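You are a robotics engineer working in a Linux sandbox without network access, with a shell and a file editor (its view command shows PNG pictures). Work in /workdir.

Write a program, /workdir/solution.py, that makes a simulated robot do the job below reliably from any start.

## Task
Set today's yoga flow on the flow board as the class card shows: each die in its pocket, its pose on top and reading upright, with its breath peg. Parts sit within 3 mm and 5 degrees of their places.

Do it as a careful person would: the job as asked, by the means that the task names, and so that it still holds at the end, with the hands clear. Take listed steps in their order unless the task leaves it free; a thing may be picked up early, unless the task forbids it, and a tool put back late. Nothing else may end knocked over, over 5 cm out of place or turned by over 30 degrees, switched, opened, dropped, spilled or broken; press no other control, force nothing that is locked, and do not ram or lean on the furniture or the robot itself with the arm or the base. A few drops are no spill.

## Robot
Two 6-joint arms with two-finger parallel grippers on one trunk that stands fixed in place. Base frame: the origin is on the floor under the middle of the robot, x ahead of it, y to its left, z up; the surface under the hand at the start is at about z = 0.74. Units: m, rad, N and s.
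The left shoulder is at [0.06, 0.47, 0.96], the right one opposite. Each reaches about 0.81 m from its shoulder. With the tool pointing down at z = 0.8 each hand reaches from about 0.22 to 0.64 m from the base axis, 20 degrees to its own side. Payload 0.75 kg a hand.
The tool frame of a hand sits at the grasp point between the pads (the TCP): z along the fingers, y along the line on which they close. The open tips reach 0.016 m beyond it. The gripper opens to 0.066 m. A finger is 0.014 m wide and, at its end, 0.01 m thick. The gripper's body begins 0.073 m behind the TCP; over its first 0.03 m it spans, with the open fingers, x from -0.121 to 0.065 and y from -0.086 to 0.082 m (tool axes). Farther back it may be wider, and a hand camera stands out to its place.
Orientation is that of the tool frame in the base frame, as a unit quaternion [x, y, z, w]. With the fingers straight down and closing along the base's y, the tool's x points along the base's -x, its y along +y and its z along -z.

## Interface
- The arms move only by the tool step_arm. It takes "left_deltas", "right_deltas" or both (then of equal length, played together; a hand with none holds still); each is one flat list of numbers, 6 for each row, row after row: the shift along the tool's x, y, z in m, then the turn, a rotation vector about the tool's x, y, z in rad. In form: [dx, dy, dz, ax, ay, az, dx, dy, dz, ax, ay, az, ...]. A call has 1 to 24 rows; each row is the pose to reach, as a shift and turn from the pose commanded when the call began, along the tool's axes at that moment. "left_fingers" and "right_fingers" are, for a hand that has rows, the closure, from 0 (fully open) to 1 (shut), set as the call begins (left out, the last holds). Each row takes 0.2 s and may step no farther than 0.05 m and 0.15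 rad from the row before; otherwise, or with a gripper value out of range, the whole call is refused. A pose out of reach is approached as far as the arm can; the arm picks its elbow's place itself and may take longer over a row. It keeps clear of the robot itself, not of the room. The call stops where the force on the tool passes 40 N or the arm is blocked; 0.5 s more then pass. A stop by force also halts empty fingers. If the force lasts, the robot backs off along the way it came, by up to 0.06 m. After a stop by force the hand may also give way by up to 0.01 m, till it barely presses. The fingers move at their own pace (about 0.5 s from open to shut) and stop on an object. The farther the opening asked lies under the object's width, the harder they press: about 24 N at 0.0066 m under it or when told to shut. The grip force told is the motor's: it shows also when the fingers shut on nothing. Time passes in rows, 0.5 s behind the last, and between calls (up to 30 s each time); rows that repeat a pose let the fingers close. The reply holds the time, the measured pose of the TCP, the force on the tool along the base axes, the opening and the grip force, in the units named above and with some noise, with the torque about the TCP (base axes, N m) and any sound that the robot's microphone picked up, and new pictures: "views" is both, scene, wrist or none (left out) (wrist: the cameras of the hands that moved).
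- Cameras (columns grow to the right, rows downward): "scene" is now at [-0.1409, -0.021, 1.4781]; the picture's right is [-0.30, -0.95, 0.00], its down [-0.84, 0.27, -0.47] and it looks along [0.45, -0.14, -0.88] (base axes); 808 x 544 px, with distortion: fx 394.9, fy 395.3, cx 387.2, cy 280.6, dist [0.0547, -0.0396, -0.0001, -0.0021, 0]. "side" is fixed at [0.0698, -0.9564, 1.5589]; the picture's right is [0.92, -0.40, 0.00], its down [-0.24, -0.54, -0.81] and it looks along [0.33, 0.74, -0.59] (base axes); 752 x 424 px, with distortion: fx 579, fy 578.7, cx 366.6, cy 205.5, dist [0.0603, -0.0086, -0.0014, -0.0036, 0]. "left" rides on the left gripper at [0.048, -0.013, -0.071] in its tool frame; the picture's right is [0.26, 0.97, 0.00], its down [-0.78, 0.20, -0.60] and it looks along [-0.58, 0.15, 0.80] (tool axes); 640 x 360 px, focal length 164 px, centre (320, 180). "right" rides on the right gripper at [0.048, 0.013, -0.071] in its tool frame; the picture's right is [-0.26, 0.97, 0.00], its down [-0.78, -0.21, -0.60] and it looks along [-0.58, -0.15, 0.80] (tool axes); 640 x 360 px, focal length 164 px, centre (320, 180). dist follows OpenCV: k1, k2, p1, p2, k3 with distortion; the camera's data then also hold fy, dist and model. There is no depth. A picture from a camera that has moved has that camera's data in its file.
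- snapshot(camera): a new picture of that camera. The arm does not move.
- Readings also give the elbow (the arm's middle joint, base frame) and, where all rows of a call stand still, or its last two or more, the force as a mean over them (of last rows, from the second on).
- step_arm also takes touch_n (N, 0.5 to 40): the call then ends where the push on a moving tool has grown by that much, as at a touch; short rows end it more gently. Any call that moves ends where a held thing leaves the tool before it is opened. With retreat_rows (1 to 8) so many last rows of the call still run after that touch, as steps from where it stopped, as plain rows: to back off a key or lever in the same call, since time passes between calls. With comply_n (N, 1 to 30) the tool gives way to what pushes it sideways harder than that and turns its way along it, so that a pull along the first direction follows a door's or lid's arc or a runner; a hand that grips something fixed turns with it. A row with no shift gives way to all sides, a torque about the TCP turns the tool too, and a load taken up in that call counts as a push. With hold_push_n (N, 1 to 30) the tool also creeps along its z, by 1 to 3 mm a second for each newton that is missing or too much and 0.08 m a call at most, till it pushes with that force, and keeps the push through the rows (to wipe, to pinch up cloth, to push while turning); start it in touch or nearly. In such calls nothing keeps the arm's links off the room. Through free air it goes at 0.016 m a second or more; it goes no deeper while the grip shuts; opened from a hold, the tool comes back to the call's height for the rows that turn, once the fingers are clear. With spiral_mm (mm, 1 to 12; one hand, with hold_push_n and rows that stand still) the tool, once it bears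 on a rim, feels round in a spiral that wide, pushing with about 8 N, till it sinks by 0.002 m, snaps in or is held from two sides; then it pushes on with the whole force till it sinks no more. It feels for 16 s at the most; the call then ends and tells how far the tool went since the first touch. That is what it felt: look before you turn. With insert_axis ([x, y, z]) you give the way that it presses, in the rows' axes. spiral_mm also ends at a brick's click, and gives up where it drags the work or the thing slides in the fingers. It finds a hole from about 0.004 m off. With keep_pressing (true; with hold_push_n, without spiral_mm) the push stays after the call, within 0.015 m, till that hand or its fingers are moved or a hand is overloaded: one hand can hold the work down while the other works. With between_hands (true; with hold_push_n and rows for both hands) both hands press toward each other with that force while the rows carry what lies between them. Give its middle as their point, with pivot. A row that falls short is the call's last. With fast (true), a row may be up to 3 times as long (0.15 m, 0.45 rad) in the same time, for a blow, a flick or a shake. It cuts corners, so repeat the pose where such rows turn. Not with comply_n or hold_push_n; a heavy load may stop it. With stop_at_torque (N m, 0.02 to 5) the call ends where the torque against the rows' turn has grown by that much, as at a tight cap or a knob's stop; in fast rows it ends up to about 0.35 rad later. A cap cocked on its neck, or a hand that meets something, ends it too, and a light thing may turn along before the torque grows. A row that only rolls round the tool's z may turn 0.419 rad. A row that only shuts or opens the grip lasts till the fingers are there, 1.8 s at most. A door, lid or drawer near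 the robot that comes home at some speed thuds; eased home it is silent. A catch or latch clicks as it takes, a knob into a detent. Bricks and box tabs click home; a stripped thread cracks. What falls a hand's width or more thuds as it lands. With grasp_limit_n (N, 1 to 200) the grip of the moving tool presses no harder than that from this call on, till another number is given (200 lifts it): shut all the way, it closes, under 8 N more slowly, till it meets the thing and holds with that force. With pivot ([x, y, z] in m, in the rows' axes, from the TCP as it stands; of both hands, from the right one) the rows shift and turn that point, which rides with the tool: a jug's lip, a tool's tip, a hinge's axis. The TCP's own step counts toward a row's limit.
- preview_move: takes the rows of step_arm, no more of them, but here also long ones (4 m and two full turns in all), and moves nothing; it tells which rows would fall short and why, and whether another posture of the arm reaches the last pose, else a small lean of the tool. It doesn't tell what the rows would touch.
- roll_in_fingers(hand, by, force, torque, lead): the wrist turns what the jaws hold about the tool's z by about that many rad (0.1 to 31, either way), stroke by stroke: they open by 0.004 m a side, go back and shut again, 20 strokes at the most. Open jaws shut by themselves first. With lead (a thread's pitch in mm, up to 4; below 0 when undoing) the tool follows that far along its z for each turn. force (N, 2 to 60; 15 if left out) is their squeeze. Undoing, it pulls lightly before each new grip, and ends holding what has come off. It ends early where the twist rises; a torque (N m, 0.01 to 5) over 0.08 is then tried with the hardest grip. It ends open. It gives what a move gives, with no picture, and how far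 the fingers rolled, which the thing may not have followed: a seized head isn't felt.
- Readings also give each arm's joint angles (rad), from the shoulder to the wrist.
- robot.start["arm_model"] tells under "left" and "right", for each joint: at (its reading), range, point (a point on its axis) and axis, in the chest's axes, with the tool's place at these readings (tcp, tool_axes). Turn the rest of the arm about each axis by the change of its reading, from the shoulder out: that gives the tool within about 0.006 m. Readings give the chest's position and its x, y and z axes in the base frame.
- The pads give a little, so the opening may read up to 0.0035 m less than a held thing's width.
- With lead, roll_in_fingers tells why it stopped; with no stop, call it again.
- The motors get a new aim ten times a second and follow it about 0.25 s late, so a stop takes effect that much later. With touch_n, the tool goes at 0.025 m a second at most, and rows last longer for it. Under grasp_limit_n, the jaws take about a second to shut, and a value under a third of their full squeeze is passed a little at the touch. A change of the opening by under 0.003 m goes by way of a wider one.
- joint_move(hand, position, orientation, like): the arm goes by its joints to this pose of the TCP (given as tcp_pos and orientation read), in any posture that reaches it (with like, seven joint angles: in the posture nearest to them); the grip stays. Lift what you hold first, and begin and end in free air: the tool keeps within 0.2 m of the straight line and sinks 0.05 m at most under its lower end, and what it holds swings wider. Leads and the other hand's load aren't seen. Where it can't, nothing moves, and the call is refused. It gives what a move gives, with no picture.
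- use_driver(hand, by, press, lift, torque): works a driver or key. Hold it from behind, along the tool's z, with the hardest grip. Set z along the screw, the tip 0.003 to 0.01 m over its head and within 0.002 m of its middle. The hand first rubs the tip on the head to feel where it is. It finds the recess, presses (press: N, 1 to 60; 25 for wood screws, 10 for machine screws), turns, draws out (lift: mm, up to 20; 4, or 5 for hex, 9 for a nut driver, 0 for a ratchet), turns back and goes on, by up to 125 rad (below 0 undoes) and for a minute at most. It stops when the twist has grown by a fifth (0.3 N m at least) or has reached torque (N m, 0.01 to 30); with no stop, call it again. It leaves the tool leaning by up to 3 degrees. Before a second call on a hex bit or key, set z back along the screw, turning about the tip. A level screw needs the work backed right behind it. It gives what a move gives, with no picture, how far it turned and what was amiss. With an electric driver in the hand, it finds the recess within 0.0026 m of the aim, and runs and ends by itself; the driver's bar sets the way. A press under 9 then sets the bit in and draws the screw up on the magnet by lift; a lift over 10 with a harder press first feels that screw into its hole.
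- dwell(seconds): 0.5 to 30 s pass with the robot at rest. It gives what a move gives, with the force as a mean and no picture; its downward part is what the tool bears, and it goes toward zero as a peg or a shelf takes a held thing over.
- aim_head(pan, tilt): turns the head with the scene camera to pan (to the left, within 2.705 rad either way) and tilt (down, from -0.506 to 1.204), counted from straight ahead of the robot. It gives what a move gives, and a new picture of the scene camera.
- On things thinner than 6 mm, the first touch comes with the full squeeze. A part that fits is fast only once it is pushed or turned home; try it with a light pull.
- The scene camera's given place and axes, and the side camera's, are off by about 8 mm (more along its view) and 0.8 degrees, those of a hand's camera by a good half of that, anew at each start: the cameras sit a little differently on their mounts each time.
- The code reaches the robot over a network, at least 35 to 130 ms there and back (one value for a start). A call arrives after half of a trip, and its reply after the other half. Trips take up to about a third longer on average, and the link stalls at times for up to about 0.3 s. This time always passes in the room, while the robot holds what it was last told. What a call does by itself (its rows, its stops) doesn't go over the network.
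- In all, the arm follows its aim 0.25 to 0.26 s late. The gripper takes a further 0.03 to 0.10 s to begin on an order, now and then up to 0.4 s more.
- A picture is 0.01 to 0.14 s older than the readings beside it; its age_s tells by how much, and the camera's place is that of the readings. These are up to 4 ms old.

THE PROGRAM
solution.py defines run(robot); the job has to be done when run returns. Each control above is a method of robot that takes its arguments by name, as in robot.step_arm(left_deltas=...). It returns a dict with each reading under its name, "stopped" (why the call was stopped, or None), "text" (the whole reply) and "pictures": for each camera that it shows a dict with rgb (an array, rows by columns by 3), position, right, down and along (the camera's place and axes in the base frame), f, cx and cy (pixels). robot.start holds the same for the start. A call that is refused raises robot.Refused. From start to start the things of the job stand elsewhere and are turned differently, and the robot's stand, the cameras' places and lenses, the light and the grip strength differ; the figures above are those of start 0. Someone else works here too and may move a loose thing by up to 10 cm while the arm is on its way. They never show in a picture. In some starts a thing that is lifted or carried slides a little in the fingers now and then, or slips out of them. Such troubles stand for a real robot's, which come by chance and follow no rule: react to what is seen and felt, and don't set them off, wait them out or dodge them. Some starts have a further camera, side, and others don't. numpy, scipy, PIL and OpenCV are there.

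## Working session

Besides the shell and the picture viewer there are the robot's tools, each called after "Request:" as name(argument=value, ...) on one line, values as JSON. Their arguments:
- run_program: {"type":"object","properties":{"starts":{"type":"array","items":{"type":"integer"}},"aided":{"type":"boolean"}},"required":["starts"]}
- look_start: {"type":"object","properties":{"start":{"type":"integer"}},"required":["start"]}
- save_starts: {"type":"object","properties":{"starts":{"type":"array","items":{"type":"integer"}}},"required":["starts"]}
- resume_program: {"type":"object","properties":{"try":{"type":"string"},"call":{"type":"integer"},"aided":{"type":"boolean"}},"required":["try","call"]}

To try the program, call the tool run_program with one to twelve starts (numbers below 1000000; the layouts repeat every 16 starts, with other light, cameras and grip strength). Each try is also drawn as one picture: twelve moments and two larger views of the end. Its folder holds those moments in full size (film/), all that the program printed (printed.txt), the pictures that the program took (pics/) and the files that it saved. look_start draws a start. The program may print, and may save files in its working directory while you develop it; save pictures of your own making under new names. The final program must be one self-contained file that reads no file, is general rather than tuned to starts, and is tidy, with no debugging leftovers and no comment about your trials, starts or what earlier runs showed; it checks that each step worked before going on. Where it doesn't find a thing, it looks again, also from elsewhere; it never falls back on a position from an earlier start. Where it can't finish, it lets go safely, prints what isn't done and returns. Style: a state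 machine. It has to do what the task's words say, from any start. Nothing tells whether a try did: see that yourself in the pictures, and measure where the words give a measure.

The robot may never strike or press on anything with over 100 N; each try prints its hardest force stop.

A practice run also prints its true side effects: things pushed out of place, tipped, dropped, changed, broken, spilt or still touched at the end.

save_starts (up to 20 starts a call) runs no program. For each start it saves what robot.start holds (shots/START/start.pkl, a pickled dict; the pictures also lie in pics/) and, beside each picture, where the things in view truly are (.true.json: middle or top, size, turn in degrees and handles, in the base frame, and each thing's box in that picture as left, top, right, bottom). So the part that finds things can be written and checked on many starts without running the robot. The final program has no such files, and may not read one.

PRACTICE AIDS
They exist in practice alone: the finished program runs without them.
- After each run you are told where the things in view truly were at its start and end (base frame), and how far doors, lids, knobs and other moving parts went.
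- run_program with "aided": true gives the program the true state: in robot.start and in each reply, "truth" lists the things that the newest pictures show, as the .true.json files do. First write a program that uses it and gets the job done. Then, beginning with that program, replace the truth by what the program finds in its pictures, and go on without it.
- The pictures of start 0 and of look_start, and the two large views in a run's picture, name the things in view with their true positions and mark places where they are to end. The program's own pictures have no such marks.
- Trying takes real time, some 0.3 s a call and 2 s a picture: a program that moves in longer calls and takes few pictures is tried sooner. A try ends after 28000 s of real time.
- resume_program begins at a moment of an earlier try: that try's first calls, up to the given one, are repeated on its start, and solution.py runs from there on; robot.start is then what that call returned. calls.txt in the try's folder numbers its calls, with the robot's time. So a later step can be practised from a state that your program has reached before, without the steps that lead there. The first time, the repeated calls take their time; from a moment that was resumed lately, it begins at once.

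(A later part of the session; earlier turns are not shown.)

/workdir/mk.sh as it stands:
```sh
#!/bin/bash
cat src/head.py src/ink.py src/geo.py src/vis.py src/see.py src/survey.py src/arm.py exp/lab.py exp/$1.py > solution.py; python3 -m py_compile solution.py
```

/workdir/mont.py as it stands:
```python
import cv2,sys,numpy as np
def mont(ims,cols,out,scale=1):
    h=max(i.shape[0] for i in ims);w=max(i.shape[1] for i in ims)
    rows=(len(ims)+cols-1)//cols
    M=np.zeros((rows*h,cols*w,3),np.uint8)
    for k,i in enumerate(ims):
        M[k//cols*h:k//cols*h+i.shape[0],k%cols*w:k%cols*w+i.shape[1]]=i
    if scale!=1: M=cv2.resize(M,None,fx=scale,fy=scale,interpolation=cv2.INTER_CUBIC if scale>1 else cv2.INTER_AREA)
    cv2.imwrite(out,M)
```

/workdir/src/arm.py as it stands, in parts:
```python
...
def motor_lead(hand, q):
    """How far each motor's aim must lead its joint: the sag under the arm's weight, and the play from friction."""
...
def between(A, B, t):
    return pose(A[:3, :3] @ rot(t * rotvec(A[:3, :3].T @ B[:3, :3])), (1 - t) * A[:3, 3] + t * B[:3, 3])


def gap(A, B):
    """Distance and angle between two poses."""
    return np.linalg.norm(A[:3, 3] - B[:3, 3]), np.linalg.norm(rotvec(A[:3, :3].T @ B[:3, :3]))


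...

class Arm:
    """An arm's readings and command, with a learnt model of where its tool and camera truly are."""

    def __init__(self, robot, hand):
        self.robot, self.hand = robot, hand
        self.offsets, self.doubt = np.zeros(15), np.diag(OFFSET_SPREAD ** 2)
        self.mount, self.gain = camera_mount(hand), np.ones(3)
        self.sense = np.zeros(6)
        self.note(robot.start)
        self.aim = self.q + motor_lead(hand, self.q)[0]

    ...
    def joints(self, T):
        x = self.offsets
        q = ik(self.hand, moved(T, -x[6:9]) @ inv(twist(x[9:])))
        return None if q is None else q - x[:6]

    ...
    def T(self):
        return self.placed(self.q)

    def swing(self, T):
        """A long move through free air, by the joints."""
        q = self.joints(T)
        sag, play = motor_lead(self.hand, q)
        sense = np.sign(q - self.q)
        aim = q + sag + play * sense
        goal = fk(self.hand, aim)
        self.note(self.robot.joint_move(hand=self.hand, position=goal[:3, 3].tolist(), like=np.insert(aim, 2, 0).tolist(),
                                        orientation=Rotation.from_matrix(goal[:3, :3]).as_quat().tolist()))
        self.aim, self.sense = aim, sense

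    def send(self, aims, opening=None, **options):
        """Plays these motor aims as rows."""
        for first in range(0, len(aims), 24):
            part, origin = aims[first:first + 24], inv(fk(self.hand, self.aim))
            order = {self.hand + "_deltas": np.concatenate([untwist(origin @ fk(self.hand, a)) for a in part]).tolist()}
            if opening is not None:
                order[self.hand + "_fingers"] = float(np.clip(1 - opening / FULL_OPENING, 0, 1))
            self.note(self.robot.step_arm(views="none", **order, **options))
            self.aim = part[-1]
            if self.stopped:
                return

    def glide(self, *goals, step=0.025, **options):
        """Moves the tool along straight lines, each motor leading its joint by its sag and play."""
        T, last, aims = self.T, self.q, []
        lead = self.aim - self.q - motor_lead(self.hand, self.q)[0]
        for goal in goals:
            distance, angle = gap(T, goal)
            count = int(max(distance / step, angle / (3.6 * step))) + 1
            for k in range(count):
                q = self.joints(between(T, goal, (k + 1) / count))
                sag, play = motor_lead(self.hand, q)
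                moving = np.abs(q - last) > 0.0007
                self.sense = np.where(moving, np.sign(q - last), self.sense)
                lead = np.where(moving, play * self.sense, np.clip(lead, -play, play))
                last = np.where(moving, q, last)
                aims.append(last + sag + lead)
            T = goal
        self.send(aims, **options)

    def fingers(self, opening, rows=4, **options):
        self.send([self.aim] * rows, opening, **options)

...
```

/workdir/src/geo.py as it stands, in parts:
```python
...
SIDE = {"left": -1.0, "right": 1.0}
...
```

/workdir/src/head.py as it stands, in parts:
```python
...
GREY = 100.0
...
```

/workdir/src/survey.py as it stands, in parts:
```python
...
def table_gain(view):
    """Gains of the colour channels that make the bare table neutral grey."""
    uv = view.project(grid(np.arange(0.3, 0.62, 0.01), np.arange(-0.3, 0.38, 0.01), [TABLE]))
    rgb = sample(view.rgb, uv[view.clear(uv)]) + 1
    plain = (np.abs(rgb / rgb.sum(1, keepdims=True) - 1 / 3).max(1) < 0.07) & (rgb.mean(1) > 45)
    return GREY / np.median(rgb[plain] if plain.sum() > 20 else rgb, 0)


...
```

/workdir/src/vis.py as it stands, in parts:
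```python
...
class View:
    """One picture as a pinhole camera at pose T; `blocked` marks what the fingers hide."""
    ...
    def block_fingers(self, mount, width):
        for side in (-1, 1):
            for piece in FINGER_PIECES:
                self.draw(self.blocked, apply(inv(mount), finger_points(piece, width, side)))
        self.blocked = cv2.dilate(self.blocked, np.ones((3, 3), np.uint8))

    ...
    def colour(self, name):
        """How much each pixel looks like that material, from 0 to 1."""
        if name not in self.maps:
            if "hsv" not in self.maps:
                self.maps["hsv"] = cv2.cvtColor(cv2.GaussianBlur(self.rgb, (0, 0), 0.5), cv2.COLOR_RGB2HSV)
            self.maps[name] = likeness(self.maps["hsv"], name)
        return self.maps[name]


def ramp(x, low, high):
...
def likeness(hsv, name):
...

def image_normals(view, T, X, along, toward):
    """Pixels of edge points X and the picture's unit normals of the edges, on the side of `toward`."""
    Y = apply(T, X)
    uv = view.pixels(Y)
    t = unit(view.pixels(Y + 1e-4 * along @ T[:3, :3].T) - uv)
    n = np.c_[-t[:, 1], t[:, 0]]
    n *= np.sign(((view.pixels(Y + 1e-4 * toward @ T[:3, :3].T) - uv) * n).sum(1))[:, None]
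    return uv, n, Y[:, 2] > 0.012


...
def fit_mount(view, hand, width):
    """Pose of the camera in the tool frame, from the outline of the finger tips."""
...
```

View /workdir/v/a.png

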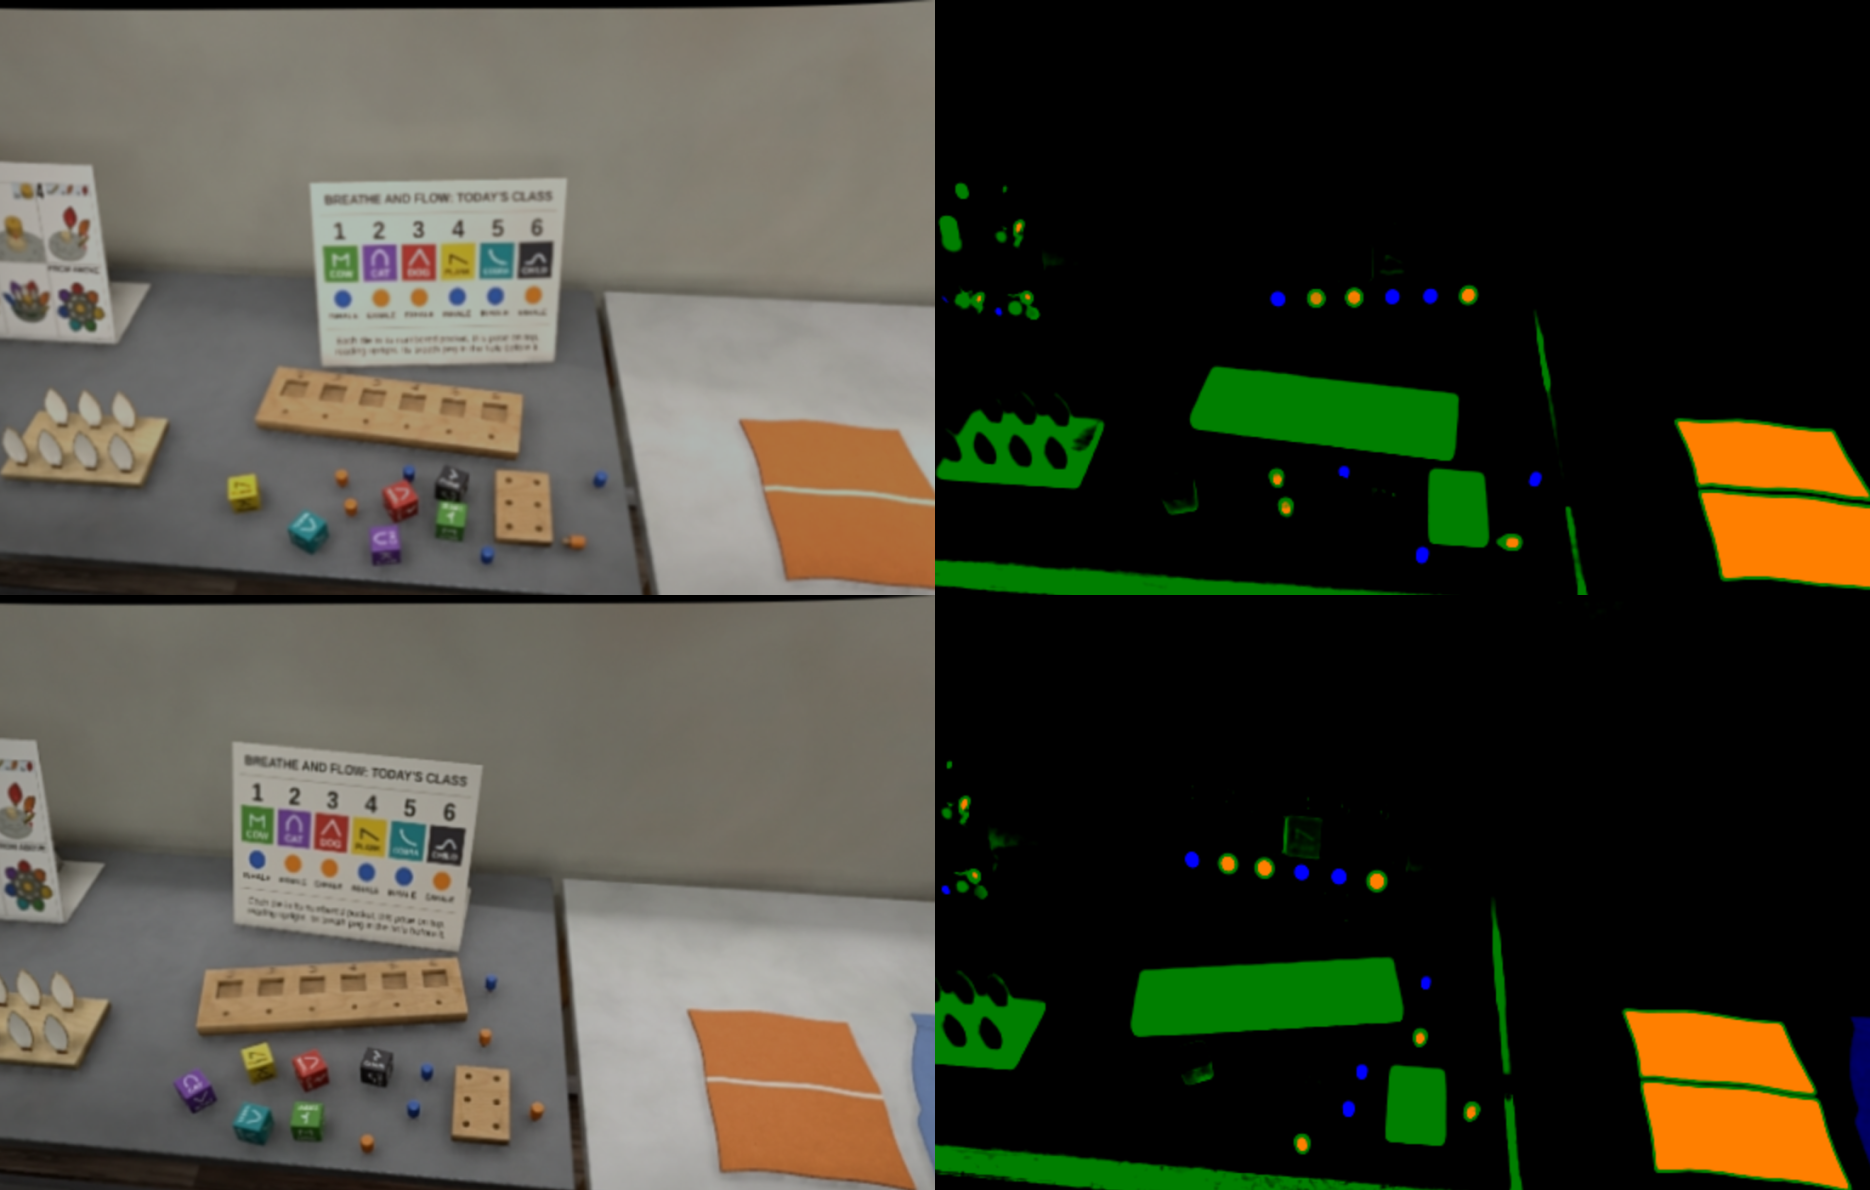

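```bash
cd /workdir && python3 - <<'E'
s=open('src/vis.py').read()
s=s.replace('''            self.maps[name] = likeness(self.maps["hsv"], name)
        return''','''            self.maps[name] = likeness(self.maps["hsv"], name)
            if name == "orange":
                self.maps[name] = with_blurred_rim(self.maps[name], self.colour("wood"))
        return''')
s=s.replace('''def image_normals(''','''def with_blurred_rim(orange, wood):
    """Blur turns the rim of an orange patch into the colour of wood; wood itself is wider than such a rim."""
    rim = cv2.morphologyEx(wood * (orange < 0.5), cv2.MORPH_TOPHAT, np.ones((5, 5), np.uint8))
    return np.maximum(orange, rim * cv2.dilate(orange, np.ones((3, 3), np.uint8)))


def image_normals(''')
open('src/vis.py','w').write(s)
E
python3 t30.py 'runs/010_*' | grep -v holder; python3 t30.py 'runs/008_*' | grep -v holder
```

```text
10 [(340, np.float64(0.92)), (80, np.float64(0.22))] board off [ 3.   6.2  0. ] [ 0.   0.  -1.1] lean [-0.3 -0.1 -0. ] -20.95306774373096
  card (array([ 732.5,   31.5,  740. ]), 'gr0b pu0o re0o ye0b te0b bl0o')
  gr 0.80 [-0.6  2.2] 0; pu 0.84 [-0.1  2.2] 0; re 0.74 [ 0.5  1. ] -2; ye 0.52 [ 2.7  2.2] 3; te 0.65 [ 0.9  2.6] -1; bl 0.56 [-0.4  1.5] 3; 
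  b 0.78 [-1.2  2.7] 0; b 0.70 [-2.7  0.6] 0; b 0.45 [ 2.8  1.7] 0; o 0.78 [-0.7  1.4] 0; o 0.74 [-1.9 -3.9] 89; o 0.73 [-1.4  1.2] 0; 
11 [(340, np.float64(0.92)), (100, np.float64(0.27))] board off [-9.3  5.9  0. ] [ 0.  -0.  -0.7] lean [-0.2  0.3 -0. ] -9.036803323732133
  card (array([ 755.7,   96. ,  740. ]), 'gr0b pu0o re0o ye0b te0b bl0o')
  gr 0.90 [-0.1  0.6] -1; pu 0.77 [ 0.2  1.2] 0; re 0.88 [-0.1  0.9] 0; ye 0.72 [ 1.4  1.6] -1; te 0.79 [ 0.5  1.2] -1; bl 0.90 [-0.2  0.7] 0; 
  b 0.94 [-1.2  0.9] 0; b 0.91 [-1.5  1.1] 0; b 0.84 [-1.  0.] 0; o 1.11 [-0.8  1.1] 0; o 1.01 [-0.5  0.7] 0; o 0.98 [-0.5  0.6] 0; 
12 [(323, np.float64(0.9)), (110, np.float64(0.31))] board off [ 15.2   5.    0. ] [ 0.   0.  -1.2] lean [-0.  -0.2 -0. ] 13.130665673622977
  card (array([ 777.3,   78.5,  740. ]), 'gr0b pu0o re0o ye0b te0b bl0o')
  gr 0.80 [-1.5  1.7] -1; pu 0.85 [ 1.7  2.7] 2; re 0.69 [ 0.5  2.5] 1; ye 0.48 [ 2.5  1.8] 0; te 0.68 [ 0.6  2.4] -1; bl 0.86 [-0.5  1.5] -5; 
  b 0.69 [-0.8  0.4] 0; b 0.69 [-1.4  1.5] 0; b 0.63 [-2.7  0.4] 0; o 0.94 [-2.9  1.1] 0; o 0.94 [-3.1  0.7] 0; o 0.93 [-0.9  2.4] 0; 
13 [(346, np.float64(0.97)), (123, np.float64(0.33))] board off [ 19.9   0.2   0. ] [-0.  0. -0.] lean [ 0.2 -0.3 -0. ] 6.798329202284181
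  card (array([ 774. ,  209.7,  740. ]), 'gr0b pu0o re0o ye0b te0b bl0o')
  gr 0.81 [-0.7  0.7] 1; pu 0.85 [-0.4 -0. ] -2; re 0.83 [-0.5 -0.3] -2; ye 0.52 [ 0.2  0.3] -1; te 0.67 [-1.1  0.3] 0; bl 0.79 [-1.7 -0.1] -2; 
  b 0.74 [-3.4 -0.7] 0; b 0.71 [-3.1  0.1] 0; b 0.60 [-1.1 -0.8] 0; o 0.95 [-3.2 -0. ] 0; o 0.84 [-2.8 -0.2] 0; o 0.77 [-3.2  0.7] 0; 
15 [(326, np.float64(0.91)), (113, np.float64(0.32))] board off [ 10.4   3.7   0. ] [-0.   0.  -0.4] lean [ 0.  -0.2 -0. ] -3.7277019666901445
  card (array([ 713.9,  229.1,  740. ]), 'gr0b pu0o re0o ye0b te0b bl0o')
  gr 0.89 [-1.3 -0.2] -1; pu 0.72 [-0.6  1.2] 3; re 0.91 [-0.6  0.8] 0; ye 0.67 [-0.4  1.1] 4; te 0.71 [-0.9  0.9] 0; bl 0.91 [-1.2  0.2] 5; 
  b 0.82 [-1.7  0.1] 0; b 0.76 [-1.5 -0.3] 0; b 0.74 [-2.   0.2] 0; o 0.96 [-1.7 -0.6] 0; o 0.82 [-1.3 -0. ] 0; o 0.81 [-1.8 -0.5] 0; 
t2 [(308, np.float64(0.86)), (117, np.float64(0.32))] board off [ 12.7   2.8   0. ] [ 0.   0.  -0.5] lean [-0. -0.  0.] 11.649352377912091
  card (array([ 755.9,   71.3,  740. ]), 'gr0b pu0o re0o ye0b te0b bl0o')
  gr 0.87 [-0.7  0.8] 0; pu 0.91 [ 0.4  2.4] 1; re 0.91 [ 0.5  0.8] -2; ye 0.75 [ 1.   1.4] 0; te 0.82 [ 0.7  2.4] 0; bl 0.88 [-1.  1.] 0; 
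  b 0.93 [-1.2  0.6] 0; b 0.92 [-0.   0.6] 0; b 0.86 [-2.5  0.2] 0; o 1.09 [-1.9  0.3] 0; o 1.02 [-1.8  1.2] 0; o 1.01 [-0.2  1.7] 0; 
t5 [(335, np.float64(0.91)), (221, np.float64(0.6))] board off [  1.3  17.    0. ] [-0.   0.  -0.4] lean [ 0.3 -0.1 -0. ] -6.3431642088443985
  card (array([ 676.3,   71.2,  740. ]), 'gr0b pu0o re0o ye0b te0b bl0o')
  gr 0.89 [ 0.9 -1.6] 0; pu 0.89 [-0.6  0.7] 0; re 0.86 [-0.  -0.5] 0; ye 0.80 [-0.4 -0.2] 0; te 0.89 [-1.4 -1.3] 1; bl 0.91 [-0.8 -1.3] -3; 
  b 0.91 [-1.3 -1.8] 0; b 0.86 [-0.3 -1.9] 0; b 0.84 [-1.5 -1.5] 0; o 1.09 [-0.7 -1.6] 0; o 1.07 [-0.7 -2.4] 0; o 1.06 [ 0.7 -1.8] 0; 
t8 [(331, np.float64(0.9)), (107, np.float64(0.29))] board off [ -6.3 -11.2   0. ] [ 0.  -0.  -0.2] lean [-0.4  0.3  0. ] -1.6099461128492587
  card (array([ 687.9,  127.5,  740. ]), 'gr0b pu0o re0o ye0b te0b bl0o')
  gr 0.83 [ 0.6 -0.7] 0; pu 0.83 [-0.9 -0. ] 0; re 0.88 [ 0.3  0.1] 0; ye 0.76 [-0.4 -0. ] 0; te 0.77 [-0.4  0.6] -1; bl 0.83 [-0.3 -1.1] -9; 
  b 0.85 [-0.6 -0.4] 0; b 0.85 [-1.1 -0.3] 0; b 0.75 [-0.1 -1.1] 0; o 1.11 [ 0.8 -1.8] 0; o 0.99 [ 0.7 -1.2] 0; o 0.86 [-1.2 -1.8] 0; 
16 [(337, np.float64(0.94)), (99, np.float64(0.27))] board off [  6.3  10.9   0. ] [-0.  -0.  -0.4] lean [ 0.2  0.   0. ] 6.749529158074918
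  card (array([679.8, -86.3, 740. ]), 'gr0b pu0o re0o ye0b te0b bl0o')
  gr 0.84 [-0.6 -0.6] 0; pu 0.84 [-0.6  0.1] 0; re 0.90 [ 0.2 -0.2] 0; ye 0.83 [-0.2 -0.3] 0; te 0.82 [ 0.9  0.4] 0; bl 0.92 [-0.2 -0. ] 0; 
  b 0.88 [-0.7 -0.8] 0; b 0.83 [-1.4 -0.1] 0; b 0.78 [-0.5 -0.1] 0; o 1.08 [-0.6 -0.6] 0; o 1.04 [-0.5  0.1] 0; o 1.02 [-1.2 -0.2] 0; 
17 [(322, np.float64(0.88)), (115, np.float64(0.32))] board off [ 11.9  10.5   0. ] [ 0.   0.  -0.9] lean [-0.1 -0.1  0. ] -3.319134822347136
  card (array([ 753.7,   69.6,  740. ]), 'gr0b pu0o re0o ye0b te0b bl0o')
  gr 0.86 [ 0.7 -0.1] 0; pu 0.90 [ 0.   0.4] 0; re 0.90 [ 0.5 -0.3] -1; ye 0.65 [ 1.   0.3] 0; te 0.82 [ 0.   0.6] 1; bl 0.71 [-0.3  0.2] -4; 
  b 0.90 [-1.3  0.1] 0; b 0.80 [-1.4  0.4] 0; b 0.79 [-0.7 -0.2] 0; o 1.07 [-1.2  0.5] 0; o 1.02 [-1.  -0.6] 0; o 1.00 [-0.6 -1. ] 0; 
19 [(352, np.float64(0.96)), (111, np.float64(0.3))] board off [ 2.9  9.5  0. ] [-0.  -0.   0.3] lean [ 0.4  0.1  0. ] 13.747075091807282
  card (array([ 727.8,   59.9,  740. ]), 'gr0b pu0o re0o ye0b te0b bl0o')
  gr 0.82 [-1.7 -0.7] 0; pu 0.86 [-1.2  0.8] 2; re 0.86 [ 0.1  0.9] 1; ye 0.78 [-0.7  0.2] 0; te 0.82 [-1.9 -0.1] 1; bl 0.87 [-1.1 -0.3] 0; 
  b 0.86 [-2.1 -1. ] 0; b 0.85 [-2.7 -1.1] 0; b 0.74 [-2.3  0.2] 0; o 1.03 [-1.9  0.1] 0; o 1.02 [-1.5 -0.9] 0; o 0.97 [-1.8 -0.7] 0; 
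20 [(330, np.float64(0.9)), (191, np.float64(0.52))] board off [ 6.7 -0.6 -0. ] [-0.   0.  -0.1] lean [ 0.2 -0.2  0. ] 0.6452839451944747
  card (array([ 755.4,   95.8,  740. ]), 'gr0b pu0o re0o ye0b te0b bl0o')
  gr 0.87 [-0.6 -0.9] 0; pu 0.86 [-0.5  0.1] 0; re 0.87 [ 0.   0.7] 0; ye 0.83 [-1.1 -0.2] -1; te 0.83 [-0.5  0.1] 0; bl 0.92 [-0.1 -0.9] 5; 
  b 0.78 [-0.  -0.6] 0; b 0.77 [-1.3  0.2] 0; b 0.76 [-0.8 -0.4] 0; o 0.97 [-0.9 -0.7] 0; o 0.94 [-0.7 -1.3] 0; o 0.85 [-0.6  0.2] 0; 
22 [(362, np.float64(0.98)), (117, np.float64(0.32))] board off [-6.1  7.1  0. ] [-0.  -0.   0.8] lean [ 0.2  0.4 -0. ] -5.480444217050073
  card (array([ 674.5,   21.7,  740. ]), 'gr0b pu0o re0o ye0b te0b bl0o')
  gr 0.86 [ 0.4 -2.9] 0; pu 0.82 [-2.8 -1.4] 1; re 0.88 [-1.2 -2.5] 0; ye 0.81 [-2.6 -3. ] 1; te 0.75 [-1.6 -2.8] 1; bl 0.90 [ 0.4 -2.3] -3; 
  b 0.97 [-0.9 -2.9] 0; b 0.77 [-0.9 -3. ] 0; b 0.72 [-2. -3.] 0; o 1.02 [-0.  -1.8] 0; o 1.01 [-1.6 -2.9] 0; o 0.90 [-0.9 -6.5] 90; 
23 [(327, np.float64(0.91)), (120, np.float64(0.34))] board off [ 1.3 -5.7  0. ] [-0.   0.   0.6] lean [ 0.  -0.1  0. ] -0.0313587364070278
  card (array([ 689.6,  180.6,  740. ]), 'gr0b pu0o re0o ye0b te0b bl0o')
  gr 0.89 [ 0.5 -0.7] 0; pu 0.87 [-1.3 -0.2] 0; re 0.89 [-0.8 -0.2] 1; ye 0.86 [-2.3 -1.9] 0; te 0.82 [-1.1 -0.8] 0; bl 0.91 [-0.1 -0.9] -5; 
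  b 0.92 [-0.8 -1.3] 0; b 0.91 [-0.5 -1.5] 0; b 0.88 [ 0.5 -0.5] 0; o 1.08 [-0.6 -0.5] 0; o 1.03 [-0.4 -1.3] 0; o 0.83 [ 1.6 -7.5] 89; 
25 [(353, np.float64(0.93)), (195, np.float64(0.52))] board off [ 5.8  0.6  0. ] [ 0.  -0.  -0.6] lean [-0.2  0.1 -0. ] 5.477517772712326
  card (array([ 706.5,  271.4,  740. ]), 'gr0b pu0o re0o ye0b te0b bl0o')
  gr 0.85 [-0.3  1.2] 0; pu 0.79 [ 1.   1.5] 2; re 0.89 [-0.3  0.4] 0; ye 0.72 [ 0.   0.6] -2; te 0.83 [-0.4  1.9] 1; bl 0.78 [-0.2  0.2] 0; 
  b 0.85 [-1.6  0.7] 0; b 0.74 [-1.6 -0.1] 0; b 0.54 [-1.2 -7.6] 89; o 1.15 [-1.   0.1] 0; o 1.11 [-1.3  0.4] 0; o 1.09 [-1.5 -0.5] 0; 
30 [(350, np.float64(0.98)), (128, np.float64(0.36))] board off [ 17.6   0.3   0. ] [ 0.  0.  0.] lean [-0.  -0.3 -0. ] 3.7226710957301012
  card (array([ 718.1,  101.9,  740. ]), 'gr0b pu0o re0o ye0b te0b bl0o')
  gr 0.86 [-1.4  0.8] 1; pu 0.84 [-2.2  0. ] 2; re 0.82 [-1.3  0.2] 0; ye 0.79 [-1.9  0.4] 2; te 0.78 [-1.5  0.8] 1; bl 0.87 [-0.5 -0.1] 0; 
  b 0.83 [-3.   0.3] 0; b 0.76 [ 0.3 -0.4] 0; b 0.75 [-2.6  0.3] 0; o 1.10 [ 0.3 -0. ] 0; o 1.03 [-2.2  0.3] 0; o 0.95 [-2.4 -0.5] 0; 
```

```bash
cd /workdir
python3 - <<'E'
s=open('src/arm.py').read()
a=s.index('    def glide(self'); b=s.index('    def fingers(self')
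s=s[:a]+'''    def follow(self, path, **options):
        """Moves through these joint angles, each motor leading its joint by its sag and play."""
        last, aims = self.q, []
        lead = self.aim - self.q - motor_lead(self.hand, self.q)[0]
        for q in path:
            sag, play = motor_lead(self.hand, q)
            moving = np.abs(q - last) > 0.0007
            lead = np.where(moving, play * np.sign(q - last), np.clip(lead, -play, play))
            last = np.where(moving, q, last)
            aims.append(last + sag + lead)
        self.send(aims, **options)

    def glide(self, *goals, step=0.025, **options):
        """Moves the tool along straight lines."""
        path = []
        for start, goal in zip((self.T,) + goals, goals):
            distance, angle = gap(start, goal)
            count = int(max(distance / step, angle / (3.6 * step))) + 1
            path += [self.joints(between(start, goal, (k + 1) / count)) for k in range(count)]
        if any(q is None for q in path):
            raise Setback("a place is out of reach")
        self.follow(path, **options)

'''+s[b:]
s=s.replace('''        self.sense = np.zeros(6)
''','''        self.calibrated = False
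''')
s=s.replace('''        sense = np.sign(q - self.q)
        aim = q + sag + play * sense
''','''        aim = q + sag + play * np.sign(q - self.q)
''').replace("self.aim, self.sense = aim, sense","self.aim = aim")
s=s.replace('''            if self.stopped:
                return
''','''            if self.stopped:
                raise Setback(f"the {self.hand} arm stopped: {self.stopped}")
''')
s=s.replace('''class Arm:''','''class Setback(Exception):
    """A step did not work out as planned."""


class Arm:''')
open('src/arm.py','w').write(s)
E
cat > t32.py <<'E'
from dev import *
for s in range(16):
    st=pickle.load(open(f'shots/{s}/start.pkl','rb'))
    class R: start=st
    out=''
    for h in SIDE:
        a=Arm(R,h); v=View(st['pictures'][h],None); a.mount,sup=fit_mount(v,h,.066)
        px=v.rgb[:150].reshape(-1,3); ch=px/px.sum(1,keepdims=True); g=px[(np.abs(ch-1/3).max(1)<.07)&(px.mean(1)>50)]; g1=GREY/np.median(g,0)
        v.T=a.T@a.mount; v.block_fingers(a.mount,.066); g2=table_gain(v)
        out+='%s %.2f %s %s | '%(h,sup,(g1*100).round(),(g2*100).round())
    print(s,out)
E
python3 t32.py; python3 - <<'E'
import pickle,glob
# any stops seen so far
seen=set()
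for f in sorted(glob.glob('/workdir/runs/*/log.pkl')):
    try: L=pickle.load(open(f,'rb'))
    except Exception as e: continue
    for e in L:
        r=e[-1]
        if isinstance(r,dict) and r.get('stopped'):
            if r['stopped'][:30] not in seen: print(f,r['stopped']); seen.add(r['stopped'][:30])
E
```

```text
0 left 0.83 [ 107.  104.  105.] [ 100.   97.   99.] | right 0.87 [ 94.  95.  98.] [ 87.  87.  89.] | 
1 left 0.98 [ 119.  120.  123.] [ 128.  130.  133.] | right 0.92 [ 131.  132.  134.] [ 121.  120.  121.] | 
2 left 0.92 [ 133.  130.  129.] [ 131.  126.  123.] | right 0.98 [ 127.  134.  138.] [ 131.  132.  134.] | 
3 left 0.98 [ 150.  156.  170.] [ 158.  164.  178.] | right 0.98 [ 139.  154.  176.] [ 142.  157.  179.] | 
4 left 0.98 [ 117.  121.  124.] [ 124.  129.  131.] | right 1.00 [ 109.  123.  133.] [ 107.  122.  131.] | 
5 left 0.92 [ 116.  118.  115.] [ 115.  117.  114.] | right 0.75 [ 96.  91.  87.] [ 107.  101.   96.] | 
6 left 0.90 [ 86.  87.  90.] [ 88.  88.  91.] | right 0.97 [ 122.  123.  124.] [ 113.  113.  114.] | 
7 left 0.93 [  97.   99.  102.] [  97.   99.  103.] | right 1.00 [ 100.  103.  110.] [ 103.  105.  111.] | 
8 left 0.97 [  96.  100.   98.] [ 101.  105.  102.] | right 0.72 [ 94.  97.  95.] [ 100.  102.  100.] | 
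9 left 0.97 [  96.  106.  112.] [  96.  103.  108.] | right 0.98 [ 104.  115.  125.] [  96.  100.  105.] | 
10 left 0.93 [  94.  100.  104.] [  92.   97.  102.] | right 0.98 [ 102.  108.  113.] [ 95.  94.  96.] | 
11 left 1.00 [ 88.  89.  92.] [ 100.  100.  103.] | right 0.97 [ 105.  102.  100.] [ 106.  102.   99.] | 
12 left 0.97 [  97.  100.  105.] [ 102.  105.  111.] | right 1.00 [  96.   99.  104.] [ 93.  93.  96.] | 
13 left 0.78 [ 84.  84.  86.] [ 82.  83.  85.] | right 0.95 [  93.  100.  105.] [ 79.  81.  83.] | 
14 left 0.98 [ 69.  75.  85.] [ 67.  73.  83.] | right 0.85 [ 65.  73.  82.] [ 74.  84.  96.] | 
15 left 1.00 [  96.  102.  108.] [  97.  103.  109.] | right 0.93 [ 75.  80.  86.] [ 76.  79.  82.] | 
/workdir/runs/005_start0/log.pkl stopped in row 2 (left hand): it sank and bears again, or is held from two sides; the commanded pose is now the measured one
```

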